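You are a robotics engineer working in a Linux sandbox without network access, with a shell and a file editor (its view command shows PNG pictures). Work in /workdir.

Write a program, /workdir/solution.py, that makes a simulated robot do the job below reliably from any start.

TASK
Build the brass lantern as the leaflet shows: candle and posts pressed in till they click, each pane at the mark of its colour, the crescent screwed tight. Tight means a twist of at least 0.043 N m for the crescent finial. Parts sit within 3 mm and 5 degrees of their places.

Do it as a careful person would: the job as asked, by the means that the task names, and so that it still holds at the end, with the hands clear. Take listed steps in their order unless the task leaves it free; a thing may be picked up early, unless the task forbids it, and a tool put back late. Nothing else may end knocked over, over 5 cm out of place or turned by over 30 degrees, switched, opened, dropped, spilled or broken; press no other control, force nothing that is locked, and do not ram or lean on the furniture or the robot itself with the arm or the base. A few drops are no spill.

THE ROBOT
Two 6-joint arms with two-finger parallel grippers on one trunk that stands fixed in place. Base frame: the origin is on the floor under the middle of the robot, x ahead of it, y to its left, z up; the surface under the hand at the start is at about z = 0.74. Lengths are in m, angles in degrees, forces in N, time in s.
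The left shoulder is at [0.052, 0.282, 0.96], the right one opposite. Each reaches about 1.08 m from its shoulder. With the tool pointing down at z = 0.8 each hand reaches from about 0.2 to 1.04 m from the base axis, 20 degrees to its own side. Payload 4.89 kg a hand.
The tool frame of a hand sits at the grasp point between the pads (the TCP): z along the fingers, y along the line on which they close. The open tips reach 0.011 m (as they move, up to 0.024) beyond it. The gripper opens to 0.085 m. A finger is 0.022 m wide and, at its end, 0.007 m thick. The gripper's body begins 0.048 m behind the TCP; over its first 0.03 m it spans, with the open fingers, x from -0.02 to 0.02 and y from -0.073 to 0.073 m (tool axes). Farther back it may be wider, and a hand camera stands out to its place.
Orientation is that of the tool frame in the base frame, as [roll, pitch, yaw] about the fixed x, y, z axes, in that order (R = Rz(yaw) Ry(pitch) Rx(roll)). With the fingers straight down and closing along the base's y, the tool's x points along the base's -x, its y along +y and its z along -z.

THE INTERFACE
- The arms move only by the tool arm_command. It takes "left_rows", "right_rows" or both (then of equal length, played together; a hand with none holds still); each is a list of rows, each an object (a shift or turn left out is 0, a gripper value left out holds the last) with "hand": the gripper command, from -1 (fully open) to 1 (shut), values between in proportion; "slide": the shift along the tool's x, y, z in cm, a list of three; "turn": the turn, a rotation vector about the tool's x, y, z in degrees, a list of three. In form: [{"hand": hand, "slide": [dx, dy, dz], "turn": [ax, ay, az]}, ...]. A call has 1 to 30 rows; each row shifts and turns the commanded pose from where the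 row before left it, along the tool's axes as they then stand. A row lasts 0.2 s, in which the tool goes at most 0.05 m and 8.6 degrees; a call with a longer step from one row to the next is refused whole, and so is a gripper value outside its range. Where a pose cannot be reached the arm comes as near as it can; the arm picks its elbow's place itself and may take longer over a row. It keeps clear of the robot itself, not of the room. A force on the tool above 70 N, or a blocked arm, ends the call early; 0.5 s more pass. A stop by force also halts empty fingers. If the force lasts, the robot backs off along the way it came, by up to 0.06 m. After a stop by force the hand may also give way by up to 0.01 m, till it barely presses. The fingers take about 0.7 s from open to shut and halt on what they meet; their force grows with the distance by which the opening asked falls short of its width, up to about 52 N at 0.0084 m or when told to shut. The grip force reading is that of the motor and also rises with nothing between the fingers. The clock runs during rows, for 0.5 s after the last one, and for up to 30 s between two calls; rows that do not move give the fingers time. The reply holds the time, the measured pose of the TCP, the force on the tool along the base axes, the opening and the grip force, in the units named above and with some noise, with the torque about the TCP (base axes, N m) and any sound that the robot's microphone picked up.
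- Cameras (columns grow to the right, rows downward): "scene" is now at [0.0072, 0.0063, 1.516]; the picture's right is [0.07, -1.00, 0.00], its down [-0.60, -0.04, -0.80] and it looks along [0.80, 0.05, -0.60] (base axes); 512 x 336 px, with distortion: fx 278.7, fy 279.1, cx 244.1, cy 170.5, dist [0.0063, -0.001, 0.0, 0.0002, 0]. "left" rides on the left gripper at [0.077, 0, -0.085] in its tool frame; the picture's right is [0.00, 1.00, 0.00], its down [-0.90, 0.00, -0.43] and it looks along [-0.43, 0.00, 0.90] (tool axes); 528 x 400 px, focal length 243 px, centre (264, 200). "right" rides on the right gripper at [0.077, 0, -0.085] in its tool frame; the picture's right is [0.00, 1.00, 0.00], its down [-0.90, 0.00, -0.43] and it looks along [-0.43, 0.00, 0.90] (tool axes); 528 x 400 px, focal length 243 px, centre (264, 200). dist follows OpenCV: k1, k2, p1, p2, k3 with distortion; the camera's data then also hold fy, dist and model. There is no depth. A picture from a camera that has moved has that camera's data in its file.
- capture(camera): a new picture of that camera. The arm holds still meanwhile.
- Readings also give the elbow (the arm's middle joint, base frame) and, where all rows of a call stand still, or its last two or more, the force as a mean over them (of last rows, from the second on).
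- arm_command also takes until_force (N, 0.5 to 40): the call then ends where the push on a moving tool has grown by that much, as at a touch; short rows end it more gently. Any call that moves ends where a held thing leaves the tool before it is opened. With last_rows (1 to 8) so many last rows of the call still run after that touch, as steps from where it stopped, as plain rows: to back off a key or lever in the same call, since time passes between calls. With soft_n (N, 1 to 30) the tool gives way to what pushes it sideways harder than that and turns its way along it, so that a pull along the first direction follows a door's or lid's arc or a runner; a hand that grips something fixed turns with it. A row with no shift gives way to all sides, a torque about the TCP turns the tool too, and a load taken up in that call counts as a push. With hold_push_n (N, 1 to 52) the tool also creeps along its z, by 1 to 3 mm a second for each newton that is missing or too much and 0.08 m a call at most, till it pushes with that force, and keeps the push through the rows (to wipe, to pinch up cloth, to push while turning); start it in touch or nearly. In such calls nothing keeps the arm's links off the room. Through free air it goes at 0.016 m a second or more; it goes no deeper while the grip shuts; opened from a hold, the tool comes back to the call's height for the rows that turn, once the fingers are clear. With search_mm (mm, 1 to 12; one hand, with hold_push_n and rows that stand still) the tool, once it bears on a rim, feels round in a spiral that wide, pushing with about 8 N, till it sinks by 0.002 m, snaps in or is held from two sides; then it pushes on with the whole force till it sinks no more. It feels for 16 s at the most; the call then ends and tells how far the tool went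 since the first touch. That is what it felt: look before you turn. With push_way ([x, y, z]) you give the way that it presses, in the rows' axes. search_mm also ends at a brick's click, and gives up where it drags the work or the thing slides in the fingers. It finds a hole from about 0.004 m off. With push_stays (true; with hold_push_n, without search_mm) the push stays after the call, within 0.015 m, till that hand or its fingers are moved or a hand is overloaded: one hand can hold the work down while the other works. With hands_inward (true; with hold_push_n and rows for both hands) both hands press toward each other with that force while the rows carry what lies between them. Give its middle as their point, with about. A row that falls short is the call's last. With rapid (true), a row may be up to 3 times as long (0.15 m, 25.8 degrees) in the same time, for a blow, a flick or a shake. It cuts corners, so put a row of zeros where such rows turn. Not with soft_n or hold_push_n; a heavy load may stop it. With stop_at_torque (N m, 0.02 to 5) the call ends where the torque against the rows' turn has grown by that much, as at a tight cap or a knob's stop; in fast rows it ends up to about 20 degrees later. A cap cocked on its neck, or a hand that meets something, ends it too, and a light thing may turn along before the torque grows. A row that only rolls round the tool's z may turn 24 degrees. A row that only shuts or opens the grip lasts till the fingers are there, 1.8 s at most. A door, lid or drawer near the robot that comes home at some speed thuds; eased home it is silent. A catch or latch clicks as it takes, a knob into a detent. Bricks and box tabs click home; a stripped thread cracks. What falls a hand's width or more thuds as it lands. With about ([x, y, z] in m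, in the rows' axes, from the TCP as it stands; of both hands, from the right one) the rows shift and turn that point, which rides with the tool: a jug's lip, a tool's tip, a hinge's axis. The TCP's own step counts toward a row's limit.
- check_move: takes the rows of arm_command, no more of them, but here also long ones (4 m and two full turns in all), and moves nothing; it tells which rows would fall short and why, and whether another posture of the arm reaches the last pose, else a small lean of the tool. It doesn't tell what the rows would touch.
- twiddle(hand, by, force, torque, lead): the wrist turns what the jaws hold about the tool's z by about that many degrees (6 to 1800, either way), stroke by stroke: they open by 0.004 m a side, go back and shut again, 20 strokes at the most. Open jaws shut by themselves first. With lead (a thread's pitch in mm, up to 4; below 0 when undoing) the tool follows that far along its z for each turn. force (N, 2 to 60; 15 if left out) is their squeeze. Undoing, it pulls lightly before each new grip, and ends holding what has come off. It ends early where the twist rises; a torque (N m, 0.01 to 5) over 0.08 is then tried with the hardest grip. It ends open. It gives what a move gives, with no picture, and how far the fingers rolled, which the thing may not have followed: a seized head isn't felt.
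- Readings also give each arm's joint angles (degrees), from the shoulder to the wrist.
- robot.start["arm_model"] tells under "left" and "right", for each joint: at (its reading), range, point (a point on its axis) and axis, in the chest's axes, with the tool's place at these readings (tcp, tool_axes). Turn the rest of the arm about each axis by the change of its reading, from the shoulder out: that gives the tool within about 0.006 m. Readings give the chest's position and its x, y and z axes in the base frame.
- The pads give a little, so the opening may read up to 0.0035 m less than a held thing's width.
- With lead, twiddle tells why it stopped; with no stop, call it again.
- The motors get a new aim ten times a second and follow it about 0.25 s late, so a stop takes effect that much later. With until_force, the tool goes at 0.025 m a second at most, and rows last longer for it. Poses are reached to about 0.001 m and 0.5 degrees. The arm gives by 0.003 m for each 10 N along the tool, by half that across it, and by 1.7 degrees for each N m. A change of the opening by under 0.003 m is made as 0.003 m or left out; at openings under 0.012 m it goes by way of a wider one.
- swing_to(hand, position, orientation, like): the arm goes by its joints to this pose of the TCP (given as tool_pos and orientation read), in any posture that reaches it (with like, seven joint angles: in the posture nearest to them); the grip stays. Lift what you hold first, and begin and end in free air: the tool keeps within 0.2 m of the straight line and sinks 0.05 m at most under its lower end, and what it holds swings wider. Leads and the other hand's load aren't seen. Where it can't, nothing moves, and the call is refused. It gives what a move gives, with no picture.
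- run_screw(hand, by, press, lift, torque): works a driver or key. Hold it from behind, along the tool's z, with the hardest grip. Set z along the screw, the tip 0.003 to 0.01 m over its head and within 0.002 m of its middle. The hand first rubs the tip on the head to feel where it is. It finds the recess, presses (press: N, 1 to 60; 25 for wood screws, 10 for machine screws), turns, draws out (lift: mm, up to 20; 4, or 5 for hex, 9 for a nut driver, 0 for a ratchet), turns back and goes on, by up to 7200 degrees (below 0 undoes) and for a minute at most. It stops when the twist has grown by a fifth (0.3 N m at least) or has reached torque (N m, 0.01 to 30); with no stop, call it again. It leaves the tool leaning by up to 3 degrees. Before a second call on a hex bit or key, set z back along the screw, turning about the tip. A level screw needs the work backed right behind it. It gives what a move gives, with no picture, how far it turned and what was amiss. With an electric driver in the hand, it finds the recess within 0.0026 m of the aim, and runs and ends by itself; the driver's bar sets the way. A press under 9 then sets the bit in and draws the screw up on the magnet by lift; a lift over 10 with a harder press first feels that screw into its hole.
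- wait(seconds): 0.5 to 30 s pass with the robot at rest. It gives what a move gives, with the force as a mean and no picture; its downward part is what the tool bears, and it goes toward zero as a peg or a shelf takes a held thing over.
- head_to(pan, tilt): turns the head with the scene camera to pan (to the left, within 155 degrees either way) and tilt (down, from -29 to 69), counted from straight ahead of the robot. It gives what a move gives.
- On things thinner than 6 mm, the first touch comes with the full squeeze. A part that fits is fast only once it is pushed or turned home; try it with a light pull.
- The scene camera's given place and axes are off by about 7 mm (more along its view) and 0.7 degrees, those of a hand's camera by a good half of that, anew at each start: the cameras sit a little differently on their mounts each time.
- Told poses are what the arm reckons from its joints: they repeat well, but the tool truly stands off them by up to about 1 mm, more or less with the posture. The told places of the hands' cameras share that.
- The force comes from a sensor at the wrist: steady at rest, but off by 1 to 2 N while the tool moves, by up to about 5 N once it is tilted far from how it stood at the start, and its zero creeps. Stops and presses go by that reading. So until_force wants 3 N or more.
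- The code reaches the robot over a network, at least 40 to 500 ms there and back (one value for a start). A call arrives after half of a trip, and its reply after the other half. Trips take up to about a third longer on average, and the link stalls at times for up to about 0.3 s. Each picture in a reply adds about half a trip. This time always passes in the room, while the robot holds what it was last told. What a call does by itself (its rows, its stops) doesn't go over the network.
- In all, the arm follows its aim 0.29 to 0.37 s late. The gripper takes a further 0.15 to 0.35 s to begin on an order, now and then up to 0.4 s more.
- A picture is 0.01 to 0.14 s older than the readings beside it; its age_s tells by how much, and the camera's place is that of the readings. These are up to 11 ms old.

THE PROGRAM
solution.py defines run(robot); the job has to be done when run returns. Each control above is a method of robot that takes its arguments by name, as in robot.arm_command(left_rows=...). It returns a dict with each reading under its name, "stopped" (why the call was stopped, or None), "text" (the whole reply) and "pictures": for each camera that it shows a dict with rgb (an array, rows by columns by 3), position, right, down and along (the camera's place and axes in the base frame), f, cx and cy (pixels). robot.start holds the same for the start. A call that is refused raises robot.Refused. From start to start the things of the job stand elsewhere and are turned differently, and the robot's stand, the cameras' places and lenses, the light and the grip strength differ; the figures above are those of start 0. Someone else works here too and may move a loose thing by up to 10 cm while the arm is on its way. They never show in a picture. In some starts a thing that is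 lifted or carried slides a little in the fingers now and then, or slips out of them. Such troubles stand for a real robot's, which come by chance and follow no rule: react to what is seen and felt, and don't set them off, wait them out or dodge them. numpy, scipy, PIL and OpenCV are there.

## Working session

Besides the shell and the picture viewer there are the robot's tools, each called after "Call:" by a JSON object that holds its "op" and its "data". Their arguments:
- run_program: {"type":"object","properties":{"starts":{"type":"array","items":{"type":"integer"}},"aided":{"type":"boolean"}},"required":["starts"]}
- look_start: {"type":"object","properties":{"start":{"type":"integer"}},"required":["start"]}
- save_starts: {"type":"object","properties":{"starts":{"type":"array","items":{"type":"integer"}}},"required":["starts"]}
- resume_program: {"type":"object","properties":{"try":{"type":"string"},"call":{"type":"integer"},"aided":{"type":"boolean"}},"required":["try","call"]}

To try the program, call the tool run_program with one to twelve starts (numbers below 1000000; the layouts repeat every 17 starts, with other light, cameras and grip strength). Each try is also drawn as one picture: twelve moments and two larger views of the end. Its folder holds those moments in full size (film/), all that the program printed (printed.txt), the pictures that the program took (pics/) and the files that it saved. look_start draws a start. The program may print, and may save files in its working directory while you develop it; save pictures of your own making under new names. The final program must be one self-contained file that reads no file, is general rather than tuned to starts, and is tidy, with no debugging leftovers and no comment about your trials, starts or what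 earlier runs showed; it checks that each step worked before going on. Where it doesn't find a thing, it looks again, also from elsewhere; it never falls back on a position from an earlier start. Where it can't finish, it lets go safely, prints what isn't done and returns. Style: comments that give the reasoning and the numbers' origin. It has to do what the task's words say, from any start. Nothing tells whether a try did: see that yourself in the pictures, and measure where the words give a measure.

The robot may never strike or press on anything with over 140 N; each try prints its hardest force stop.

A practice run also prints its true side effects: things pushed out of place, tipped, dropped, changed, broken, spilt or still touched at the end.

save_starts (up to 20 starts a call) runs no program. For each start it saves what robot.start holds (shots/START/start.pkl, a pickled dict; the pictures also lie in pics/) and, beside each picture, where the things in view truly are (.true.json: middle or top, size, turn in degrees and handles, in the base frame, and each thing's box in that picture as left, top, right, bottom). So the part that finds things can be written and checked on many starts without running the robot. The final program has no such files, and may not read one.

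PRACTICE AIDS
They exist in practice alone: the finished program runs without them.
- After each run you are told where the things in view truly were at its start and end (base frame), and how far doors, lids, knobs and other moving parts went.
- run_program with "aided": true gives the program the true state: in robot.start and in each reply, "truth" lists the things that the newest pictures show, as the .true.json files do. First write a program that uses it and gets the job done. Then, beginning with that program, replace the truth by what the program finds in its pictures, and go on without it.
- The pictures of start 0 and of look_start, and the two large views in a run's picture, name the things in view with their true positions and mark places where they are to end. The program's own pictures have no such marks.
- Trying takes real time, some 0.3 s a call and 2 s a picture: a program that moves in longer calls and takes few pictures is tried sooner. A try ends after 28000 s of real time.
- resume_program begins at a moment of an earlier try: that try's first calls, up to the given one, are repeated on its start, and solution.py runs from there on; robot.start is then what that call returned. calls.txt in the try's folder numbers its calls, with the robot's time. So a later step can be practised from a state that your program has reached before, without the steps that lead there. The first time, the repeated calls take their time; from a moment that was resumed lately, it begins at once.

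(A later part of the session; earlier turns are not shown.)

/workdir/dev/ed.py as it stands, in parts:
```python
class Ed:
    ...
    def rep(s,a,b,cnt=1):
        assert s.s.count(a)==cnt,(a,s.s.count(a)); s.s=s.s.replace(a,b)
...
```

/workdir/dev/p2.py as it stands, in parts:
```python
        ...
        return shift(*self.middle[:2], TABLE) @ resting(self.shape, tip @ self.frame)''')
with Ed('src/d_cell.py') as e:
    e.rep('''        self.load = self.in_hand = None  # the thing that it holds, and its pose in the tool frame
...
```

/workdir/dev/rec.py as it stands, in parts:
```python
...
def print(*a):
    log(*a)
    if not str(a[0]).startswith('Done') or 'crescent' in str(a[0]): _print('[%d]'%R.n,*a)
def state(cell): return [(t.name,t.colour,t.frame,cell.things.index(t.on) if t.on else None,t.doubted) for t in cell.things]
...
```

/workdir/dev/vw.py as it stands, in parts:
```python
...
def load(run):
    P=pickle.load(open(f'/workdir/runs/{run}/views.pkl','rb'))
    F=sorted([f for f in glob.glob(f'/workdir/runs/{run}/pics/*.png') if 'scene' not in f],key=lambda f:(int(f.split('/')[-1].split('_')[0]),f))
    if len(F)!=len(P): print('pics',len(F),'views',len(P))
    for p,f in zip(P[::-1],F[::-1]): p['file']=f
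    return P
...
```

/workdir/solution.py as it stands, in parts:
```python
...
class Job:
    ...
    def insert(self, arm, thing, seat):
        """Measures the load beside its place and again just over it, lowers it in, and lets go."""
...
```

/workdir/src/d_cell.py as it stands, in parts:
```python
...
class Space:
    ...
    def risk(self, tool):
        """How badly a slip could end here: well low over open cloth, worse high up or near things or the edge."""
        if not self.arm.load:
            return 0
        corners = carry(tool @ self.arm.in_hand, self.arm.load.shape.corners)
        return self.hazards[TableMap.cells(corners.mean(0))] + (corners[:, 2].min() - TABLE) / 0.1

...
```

```bash
cd /workdir && python - <<'EOF'
import sys; sys.path.insert(0,'dev')
from ed import Ed
with Ed('src/d_cell.py') as e:
    e.rep('''"""How badly a slip could end here: well low over open cloth, worse high up or near things or the edge."""''',
          '''"""The harm of a slip here: least when low over open cloth, more when high or near things or the edge."""''')
EOF
python dev/build.py; cat dev/rp.py; ls runs/029_start135 | head; ls runs/029_start135/pics | head -5; diff <(cat dev/src_v7/*.py) solution.py
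```

```text
# rebuild a Job from a recorded view:  job=replay(run,n)
from vw import *
class Start:
    class Refused(Exception): pass
def reading(p):
    r={}
    for h,T in p['tools'].items():
        r[h+'_tool_pos']=T[:3,3].tolist(); r[h+'_orientation']=Rotation.from_matrix(T[:3,:3]).as_euler('xyz',degrees=True).tolist(); r[h+'_width']=p['w'][h]; r[h+'_ft_force']=r[h+'_ft_torque']=[0,0,0]
    r['pictures']={h:{'rgb':np.zeros((400,528,3),np.uint8)} for h in p['tools']}
    return r
def replay(run,n,call=None):
    P=load(run); p=[p for p in P if p['n']<=n][-1]
    R=Start(); R.start=reading(p); job=Job(R); c=job.cell
    for t,(nm,col,F,on,d) in zip(c.things,p['state']):
        t.frame,t.on,t.colour=F,c.things[on] if on is not None else None,col; t.doubted=False
        if col: t.shape=pane_shape(col)
    eyes={}; V=[view_of(q,eyes) for q in P if q['n']<=26]; q=next(q for q in P if not any(s[4] for s in q['state'])); T0=things_of(q['state'])
    M=TableMap(V,T0); c.floor,c.backdrop,c.to_edge=TABLE,M.backdrop(T0),M.distance_to_edge(); ac=TableMap.YS[c.to_edge.any(0)]; c.left,c.right=max(c.left,ac.max()),min(c.right,ac.min())
    for a in c.arms:
        if a.name in p['load']: a.hold(c.things[p['load'][a.name]])
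    job.P=P; job.C=pickle.load(open(f'../runs/{run}/calls.pkl','rb'))
    return job
def goto(job,n):
    r=[c for c in job.C if c['n']<=n][-1]['r']
    for a in job.cell.arms: a.read(r)
calls.pkl
calls.txt
film
film.png
log.txt
pics
printed.txt
solution.py
state_base.pkl
state_candle.pkl
000_left.json
000_left.png
000_right.json
000_right.png
000_scene.json
190c190,191
<     return Shape(block(BRASS, (-20.4, 20.4), (-2.2, 2.2), (0, 99.5)) + block(stuff, (-17.4, 17.4), (-2.25, 2.25), (3, 96.4)))
---
>     return Shape(block(BRASS, (-20.4, 20.4), (-2.2, 2.2), (0, 99.5))
>                  + block(stuff, (-17.4, 17.4), (-2.25, 2.25), (3, 96.4)))
204c205,206
<              + lathe(BRASS, [(5.3, 93), (6.8, 96), (6.8, 98.5)], 12) + lathe(BRASS, [(2.9, 98), (2.9, 106), (0.7, 113)], 12))
---
>              + lathe(BRASS, [(5.3, 93), (6.8, 96), (6.8, 98.5)], 12)
>              + lathe(BRASS, [(2.9, 98), (2.9, 106), (0.7, 113)], 12))
235c237,238
<     def __init__(self, name, shape, period, rests=(np.eye(4),), top_grip=None, side_grip=None, depth=0, aside=0, press=None):
---
>     def __init__(self, name, shape, period, rests=(np.eye(4),), top_grip=None, side_grip=None,
>                  depth=0, aside=0, press=None):
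249,252c252,259
<     Kind("candle", CANDLE, ROUND, (turn("y", 90), np.eye(4)), ((0, 0, 35), 25, 36, 7, 12), ([11], 36), 13, 100, (45, 15)),
<     Kind("finial", FINIAL, ROUND, (turn("x", -102),), ((0, 0, 28), 21, 4, 10, 0), ([4], 23.5), 11, 80),
<     Kind("post", POST, ROUND, (turn("y", 90),), ((0, 0, 96), 70, 13.4, 8, 36), ([35, 56, 78, 18, 95], 12.7), 14, 60, (98.5, 7)),
<     Kind("pane", pane_shape(), 180, (turn("x", 90), turn("y", 90)), ((0, 0, 90), 72, 4.4, 7, 24), ([35, 48, 15, 62, 78, 92], 40.8), 16, 50)]}
---
>     Kind("candle", CANDLE, ROUND, rests=(turn("y", 90), np.eye(4)), top_grip=((0, 0, 35), 25, 36, 7, 12),
>          side_grip=([11], 36), depth=13, aside=100, press=(45, 15)),
>     Kind("finial", FINIAL, ROUND, rests=(turn("x", -102),), top_grip=((0, 0, 28), 21, 4, 10, 0),
>          side_grip=([4], 23.5), depth=11, aside=80),
>     Kind("post", POST, ROUND, rests=(turn("y", 90),), top_grip=((0, 0, 96), 70, 13.4, 8, 36),
>          side_grip=([35, 56, 78, 18, 95], 12.7), depth=14, aside=60, press=(98.5, 7)),
>     Kind("pane", pane_shape(), 180, rests=(turn("x", 90), turn("y", 90)), top_grip=((0, 0, 90), 72, 4.4, 7, 24),
>          side_grip=([35, 48, 15, 62, 78, 92], 40.8), depth=16, aside=50)]}
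363c370,371
<     balls += [(0, 0, -118, 40)] + packed((35, 102), (-22, 22), (-122, -86), 12) + packed((-60, -30), (-20, 20), (-127, -81), 12)
---
>     balls += [(0, 0, -118, 40)] + packed((35, 102), (-22, 22), (-122, -86), 12)  # the flange and the camera
>     balls += packed((-60, -30), (-20, 20), (-127, -81), 12)
386c394,395
<         return balls[np.all((balls[:, :3] + balls[:, 3:] > low - enough) & (balls[:, :3] - balls[:, 3:] < high + enough), 1)]
---
>         centres, radii = balls[:, :3], balls[:, 3:]
>         return balls[np.all((centres + radii > low - enough) & (centres - radii < high + enough), 1)]
438c447,448
<         return np.stack([cloth, brass, yellow * woody, white, red, green, blue, np.max([red, green, blue], 0)]).astype(np.float32)
---
>         colour = np.max([red, green, blue], 0)
>         return np.stack([cloth, brass, yellow * woody, white, red, green, blue, colour]).astype(np.float32)
473,474c483,485
<                 cv2.ellipse(depth, (tuple(centre[:2] * scale + CENTRE), (2 * radius * scale * stretch, 2 * radius * scale),
<                                     np.degrees(np.arctan2(centre[1], centre[0]))), float(centre[2] - radius), -1)
---
>                 oval = (tuple(centre[:2] * scale + CENTRE), (2 * radius * scale * stretch, 2 * radius * scale),
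>                         np.degrees(np.arctan2(centre[1], centre[0])))
>                 cv2.ellipse(depth, oval, float(centre[2] - radius), -1)
555c566
<         points, pixels, depth, normals, stuff = points[keep], pixels[keep], depth[keep], normals[keep], stuff[edge][keep]
---
>         points, pixels, depth, normals, stuff = (each[keep] for each in (points, pixels, depth, normals, stuff[edge]))
770c781,782
<         (faces, margin, core), yaws = self._probes(layout), np.arange(0, period, 6 if layout[0][0].radius > 0.04 else 12)
---
>         faces, margin, core = self._probes(layout)
>         yaws = np.arange(0, period, 6 if layout[0][0].radius > 0.04 else 12)
786c798
<         """Points of a layout: for each stuff some that show from above, some on the table round it, and some inside it."""
---
>         """Points of a layout: of each stuff some that show from above, some on the table round it, some inside."""
800c812,813
<         faces = {stuff: pick.choice(points[stuffs == stuff], 50) for stuff in set(stuffs) if (stuffs == stuff).mean() > 0.02}
---
>         faces = {stuff: pick.choice(points[stuffs == stuff], 50)
>                  for stuff in set(stuffs) if (stuffs == stuff).mean() > 0.02}
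813c826,827
<         telling = view.uncovered([other for other in known if WOOD not in other.shape.stuffs]) * np.isinf(view.robot_depth)
---
>         telling = view.uncovered([other for other in known if WOOD not in other.shape.stuffs])
>         telling = telling * np.isinf(view.robot_depth)
893c907,908
<         return arm_balls(self.side, self.joints if tool is None else joints_for(self.side, tool), opening or self.opening)[1]
---
>         joints = self.joints if tool is None else joints_for(self.side, tool)
>         return arm_balls(self.side, joints, opening or self.opening)[1]
918c933,934
<         self.left, self.right = max(cell.left, (now[:, 1] + now[:, 3]).max()), min(cell.right, (now[:, 1] - now[:, 3]).min())
---
>         self.left = max(cell.left, (now[:, 1] + now[:, 3]).max())
>         self.right = min(cell.right, (now[:, 1] - now[:, 3]).min())
923c939
<         """How badly a slip could end here: hardly at all low over open cloth, worse high up or near things or the edge."""
---
>         """The harm of a slip here: least when low over open cloth, more when high or near things or the edge."""
1009c1025
<         """A leg's cost and poses. The steps are no longer than the gap, so nothing is missed and tight spots are slow."""
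---
>         """A leg's cost and poses. No step is longer than the gap, so nothing is missed and tight spots are slow."""
1243a1260
>         stations = [(point, *slant, distance) for slant in ((-35, 0), (15, 15), (75, 0), (40, 25))]
1246c1263
<                 views += self.views_from(arm, [(point, *slant, distance) for slant in ((-35, 0), (15, 15), (75, 0), (40, 25))])
---
>                 views += self.views_from(arm, stations)
1258,1259c1275,1279
<             unclear = self.doubted() or [self.base, self.panes[0].on]
<             views += self.tour(stations) if stations else [view for thing in unclear for view in self.looks_round(thing)]
---
>             if stations:
>                 views += self.tour(stations)
>             else:  # a closer look at what is missing, or else at the colours
>                 for thing in self.doubted() or [self.base, self.panes[0].on]:
>                     views += self.looks_round(thing)
1270c1290,1291
<                 cell.floor, cell.backdrop, cell.to_edge = TABLE, table_map.backdrop(cell.things), table_map.distance_to_edge()
---
>                 cell.floor, cell.to_edge = TABLE, table_map.distance_to_edge()
>                 cell.backdrop = table_map.backdrop(cell.things)
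1303c1324,1325
<         """Finds all doubted things again. With a hand full, the free one may not get to see them all; only the base can't wait."""
---
>         """Finds all doubted things again. With one hand full the other may not get to see them all,
>         but only the base can't wait."""
1333,1334c1355,1357
<             if thing.kind.side_grip and not (thing.doubted or thing.on) and all(other.kind.side_grip for other in self.doubted()):
<                 # Nothing tall is astray, so the hand can go low. Only from there does a post's pin look other than its spike.
---
>             lying = thing.kind.side_grip and not (thing.doubted or thing.on)
>             if lying and all(other.kind.side_grip for other in self.doubted()):
>                 # Nothing tall is astray, so the hand can go low. Only from there do a post's two ends look different.
1345c1368
<         """If the rack itself is seen where it is thought to be, the parts that aren't seen in it have to be looked for."""
---
>         """If the rack itself is where it is thought to be, the parts that aren't seen in it are to be looked for."""
1372c1395,1396
<             cost += 4 * np.maximum(np.hypot(xs - shoulder(1)[0], abs(ys) - shoulder(1)[1]) - 0.84, 0) + 2 * np.maximum(abs(ys) - 0.13, 0)
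---
>             cost += 4 * np.maximum(np.hypot(xs - shoulder(1)[0], abs(ys) - shoulder(1)[1]) - 0.84, 0)
>             cost += 2 * np.maximum(abs(ys) - 0.13, 0)
1417c1441,1442
<     return [Grasp(turn("z", spin + flip) @ turn("y", tilt) @ DOWN, carry(turn("z", spin), point) * MM, level * MM, width, room)
---
>     return [Grasp(turn("z", spin + flip) @ turn("y", tilt) @ DOWN,
>                   carry(turn("z", spin), point) * MM, level * MM, width, room)
1431,1433c1456,1461
<         axes, point = lying @ turn("z", flip) @ turn("x", roll) @ turn("y", tilt) @ DOWN, carry(thing.frame, [0, 0, along * MM])
<         for level in {max(TABLE + MM, point[2] - depth * MM) for depth in (18, 9, 3.5)} if lean_of(axes) > FLATTEST else ():
<             grasps.append(Grasp(axes, point, level, thing.kind.top_grip[2] if roll in (90, 270) else width, 5.5, thing.frame))
---
>         axes = lying @ turn("z", flip) @ turn("x", roll) @ turn("y", tilt) @ DOWN
>         point = carry(thing.frame, [0, 0, along * MM])
>         thickness = thing.kind.top_grip[2] if roll in (90, 270) else width
>         levels = {max(TABLE + MM, point[2] - depth * MM) for depth in (18, 9, 3.5)}
>         for level in levels if lean_of(axes) > FLATTEST else ():
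>             grasps.append(Grasp(axes, point, level, thickness, 5.5, thing.frame))
1467c1495,1496
<         cell.glide(arm, goal @ shift(z=-0.006), 0.005, until_force=TOUCH) or cell.glide(arm, goal, 0.002, until_force=TOUCH)
---
>         if not cell.glide(arm, goal @ shift(z=-0.006), 0.005, until_force=TOUCH):
>             cell.glide(arm, goal, 0.002, until_force=TOUCH)
1497c1526
<         """Draws a low part toward open cloth with the shut fingertips pressed lightly on it, and tells whether it could."""
---
>         """Draws a low part toward open cloth with the shut fingertips lightly on it; tells whether it could."""
1504,1505c1533,1535
<             for tilt, spin in product(range(-60, 61, 15), range(0, 360, 20)):  # when tilted, the fingers touch with an edge
<                 tool = shift(*top) @ turn("z", spin) @ turn("y", tilt) @ DOWN @ shift(0.011 * np.sign(tilt), 0, -tip_reach(0))
---
>             for tilt, spin in product(range(-60, 61, 15), range(0, 360, 20)):
>                 from_tip = shift(0.011 * np.sign(tilt), 0, -tip_reach(0))  # tilted fingers touch with an edge
>                 tool = shift(*top) @ turn("z", spin) @ turn("y", tilt) @ DOWN @ from_tip
1520c1550,1551
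<                         cell.glide(arm, shift(*way) @ arm.tool, 0.005, hold_push_n=TOUCH, push_way=(-arm.tool[2, :3]).tolist())
---
>                         cell.glide(arm, shift(*way) @ arm.tool, 0.005,
>                                    hold_push_n=TOUCH, push_way=(-arm.tool[2, :3]).tolist())
1573c1604,1605
<             frame = shift(x, y, TABLE + height) @ turn("z", yaw) @ turn("y", lean) @ turn("z", 90 - 90 * giver.side) @ vee
---
>             place = shift(x, y, TABLE + height) @ turn("z", yaw) @ turn("y", lean)
>             frame = place @ turn("z", 90 - 90 * giver.side) @ vee
1600,1601c1632,1635
<             if stand is not self.finder.base and any(either.reaches(tool) for either in self.cell.arms for tool in tools):
<                 places.append((stand, min((berth @ turn("z", angle) for angle in range(0, 360, thing.period)), key=effort)))
---
>             reached = any(either.reaches(tool) for either in self.cell.arms for tool in tools)
>             if reached and stand is not self.finder.base:
>                 turns = [berth @ turn("z", angle) for angle in range(0, 360, thing.period)]
>                 places.append((stand, min(turns, key=effort)))
1606c1640
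<         """Sets the load in its rack if it has one, else on the first of the spots that is in reach, so that it won't topple."""
---
>         """Sets the load in its rack if it has one, else lays it on the first of the spots that is in reach."""
1611c1645
<         proud = max(TABLE - (balls[:, 2] - balls[:, 3]).min(), 0)  # by how much the fingertips would meet the table first
---
>         proud = max(TABLE - (balls[:, 2] - balls[:, 3]).min(), 0)  # how far the fingertips stand below the load
1616c1650,1651
<             if space.gap_at([above], opening, arm.cargo()) > TIGHT and space.gap_at([down, down @ BACKED], opening) > -CLEAR:
---
>             if (space.gap_at([above], opening, arm.cargo()) > TIGHT
>                     and space.gap_at([down, down @ BACKED], opening) > -CLEAR):
1629c1664,1665
<                 thing.on, thing.frame, thing.doubted = rack, place, not weight  # a light part may rock or roll as the jaws open
---
>                 thing.on, thing.frame = rack, place
>                 thing.doubted = not weight  # a light part may rock or roll as the jaws open
1647,1648c1683,1684
< FEELS = [(0, 0, 0), (0, 0, 2.5), (0, 0, -2.5), (1.3, 0, 0), (-1.3, 0, 0), (0, 1.3, 0), (0, -1.3, 0), (0, 0, 5), (0, 0, -5),
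<          (2.5, 0, 0), (-2.5, 0, 0), (1.3, 2.2, 0), (-1.3, -2.2, 0), (-1.3, 2.2, 0), (1.3, -2.2, 0)]
---
> FEELS = [(0, 0, 0), (0, 0, 2.5), (0, 0, -2.5), (1.3, 0, 0), (-1.3, 0, 0), (0, 1.3, 0), (0, -1.3, 0), (0, 0, 5),
>          (0, 0, -5), (2.5, 0, 0), (-2.5, 0, 0), (1.3, 2.2, 0), (-1.3, -2.2, 0), (-1.3, 2.2, 0), (1.3, -2.2, 0)]
1658c1694
<         self.to_do = ["base", "candle", "posts", "panes", "crown", "dome", "crescent"]
---
>         self.to_do = ["base", "candle", "posts", "panes", "crown", "dome", "finial"]
1680,1681c1716,1718
<         for post, seat in zip(sorted(finder.posts, key=lambda post: post.middle[0]), self.far_first(POST_SEATS, finder.posts)):
<             self.add(post, POST_SEATS[seat])
---
>         free = self.far_first(POST_SEATS, finder.posts)
>         for post in sorted(finder.posts, key=lambda post: post.middle[0]):
>             self.add(post, POST_SEATS[free.pop(0)])
1689c1726
<         for name, step, seat in (("crown", "crown", CROWN_SEAT), ("dome", "dome", DOME_SEAT), ("finial", "crescent", FINIAL_SEAT)):
---
>         for name, seat in (("crown", CROWN_SEAT), ("dome", DOME_SEAT), ("finial", FINIAL_SEAT)):
1691c1728
<             self.done(step)
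---
>             self.done(name)
1722,1723c1759,1761
<                 drawn = thing.kind.depth and not thing.on and self.hands.drag(thing)
<                 raise Trouble(f"the {thing.name} had to be drawn into the open" if drawn else f"no hand can grip the {thing.name}")
---
>                 if thing.kind.depth and not thing.on and self.hands.drag(thing):
>                     raise Trouble(f"the {thing.name} had to be drawn into the open")
>                 raise Trouble(f"no hand can grip the {thing.name}")
1731c1769
<         width, room = kind.top_grip[2] * MM, kind.top_grip[3] * MM
---
>         width, room, cargo = kind.top_grip[2] * MM, kind.top_grip[3] * MM, carry(in_hand, thing.shape.coarse_skin)
1742c1780,1781
<             if lean_of(tool) > 135 and space.gap_at([tool, tool @ shift(z=-0.02), tool @ BACKED], width + 2 * room) > CLEAR:
---
>             way_out = [tool, tool @ shift(z=-0.02), tool @ BACKED]
>             if lean_of(tool) > 135 and space.gap_at(way_out, width + 2 * room) > CLEAR:
1746c1785
<                     if space.gap_at([away @ tool], width, carry(in_hand, thing.shape.coarse_skin)) > (TIGHT if aside else 0):
---
>                     if space.gap_at([away @ tool], width, cargo) > (TIGHT if aside else 0):
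1802,1803c1841,1843
<         stations = [watcher.tool] + [viewpoint(point, heading * watcher.side, tilt, distance) for heading, tilt, distance
<                                      in product((0, 30, 60, 90, 115), (20, 35), (0.23, 0.29))]
---
>         stations = [watcher.tool]
>         for heading, tilt, distance in product((0, 30, 60, 90, 115), (20, 35), (0.23, 0.29)):
>             stations.append(viewpoint(point, heading * watcher.side, tilt, distance))
1842c1882,1883
<         for x, y, twist in [feel for feel in FEELS if kind.period != ROUND or not feel[2]] if arm.attempts > 1 else FEELS[:1]:
---
>         feels = [feel for feel in FEELS if kind.period != ROUND or not feel[2]] if arm.attempts > 1 else FEELS[:1]
>         for x, y, twist in feels:
1899c1940
<         """Makes sure by both cameras, and in doubt from more sides, that the part has stayed where it was felt to go in."""
---
>         """Makes sure by both cameras, in doubt from more sides, that the part is where it was felt to go in."""
```

```bash
cd /workdir && cat > dev/regress.py <<'EOF'
import sys,pickle,glob,importlib.util,numpy as np
from PIL import Image
from scipy.spatial.transform import Rotation
run=sys.argv[1]; D=f'/workdir/runs/{run}'
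spec=importlib.util.spec_from_file_location('solu','/workdir/solution.py'); S=importlib.util.module_from_spec(spec); spec.loader.exec_module(S)
C={c['n']:c for c in pickle.load(open(D+'/calls.pkl','rb'))}; P=pickle.load(open(D+'/views.pkl','rb'))
pics={h:sorted(glob.glob(f'{D}/pics/*_{h}.png')) for h in ('left','right')}
def flat(rows): return np.array([[r.get('hand',9),*r.get('slide',[0,0,0]),*r.get('turn',[0,0,0])] for r in rows])
class R:
    class Refused(Exception): pass
    n=0; worst=0
    def __init__(s):
        r={}
        for h,T in P[0]['tools'].items():
            r[h+'_tool_pos']=T[:3,3].tolist(); r[h+'_orientation']=Rotation.from_matrix(T[:3,:3]).as_euler('xyz',degrees=True).tolist(); r[h+'_width']=P[0]['w'][h]; r[h+'_ft_force']=r[h+'_ft_torque']=[0,0,0]
        r['pictures']={h:s.pic(h) for h in pics}; s.start=r
    def pic(s,h): return {'rgb':np.array(Image.open(pics[h].pop(0)).convert('RGB'))}
    def capture(s,camera):
        s.n+=1; assert s.n not in C,('capture instead of a move',s.n)
        return {'pictures':{camera:s.pic(camera)}}
    def arm_command(s,**k):
        s.n+=1; c=C[s.n]; assert k.keys()==c['k'].keys(),(s.n,k.keys(),c['k'].keys())
        key=next(a for a in k if 'rows' in a); a,b=flat(k[key]),flat(c['k'][key]); assert a.shape==b.shape,(s.n,a.shape,b.shape)
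        s.worst=max(s.worst,abs(a-b).max()); return c['r']
r=R(); S.run(r); print(run,'calls',r.n,'of',max(C),'largest difference',r.worst)
EOF
export OMP_NUM_THREADS=1 OPENBLAS_NUM_THREADS=1
(timeout 560 python dev/regress.py 029_start135 > /tmp/rg1.txt 2>&1 &  timeout 560 python dev/regress.py 029_start138 > /tmp/rg2.txt 2>&1; wait); tail -n 14 /tmp/rg1.txt /tmp/rg2.txt; ls runs/029_start135/pics | wc -l
```

```text
==> /tmp/rg1.txt <==
Done: base.
Trying again: the candle isn't where it was.
Done: candle.
Trying again: the post slipped out of the left hand.
Done: posts.
Trying again: the pane slipped out of the right hand.
Done: panes.
Done: crown.
Done: dome.
Done: finial.
029_start135 calls 759 of 759 largest difference 4.8552273312907346e-12

==> /tmp/rg2.txt <==
Done: base.
Done: candle.
Done: posts.
Trying again: the pane had to be moved to where it can be gripped well.
Trying again: the pane had to be moved to where it can be gripped well.
Trying again: the pane had to be moved to where it can be gripped well.
Done: panes.
Done: crown.
Done: dome.
Done: finial.
029_start138 calls 731 of 731 largest difference 1.1036394020891294e-11
346
```

```bash
cd /workdir && cp -r src dev/src_v8 && cmp <(cat src/*.py) solution.py && grep -n "truth\|open(\|pickle\|import " solution.py; sed -i "s/'crescent' in str/'finial' in str/" dev/rec.py; md5sum solution.py
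```

```text
9:import heapq
10:from contextlib import suppress
11:from functools import lru_cache
12:from itertools import product
14:import cv2
15:import numpy as np
16:from numpy.linalg import inv as inverse
17:from scipy.spatial import ConvexHull, cKDTree
18:from scipy.spatial.distance import cdist
19:from scipy.spatial.transform import Rotation
4ddc86083cbde5c0646a5853ebc62a02  solution.py
```

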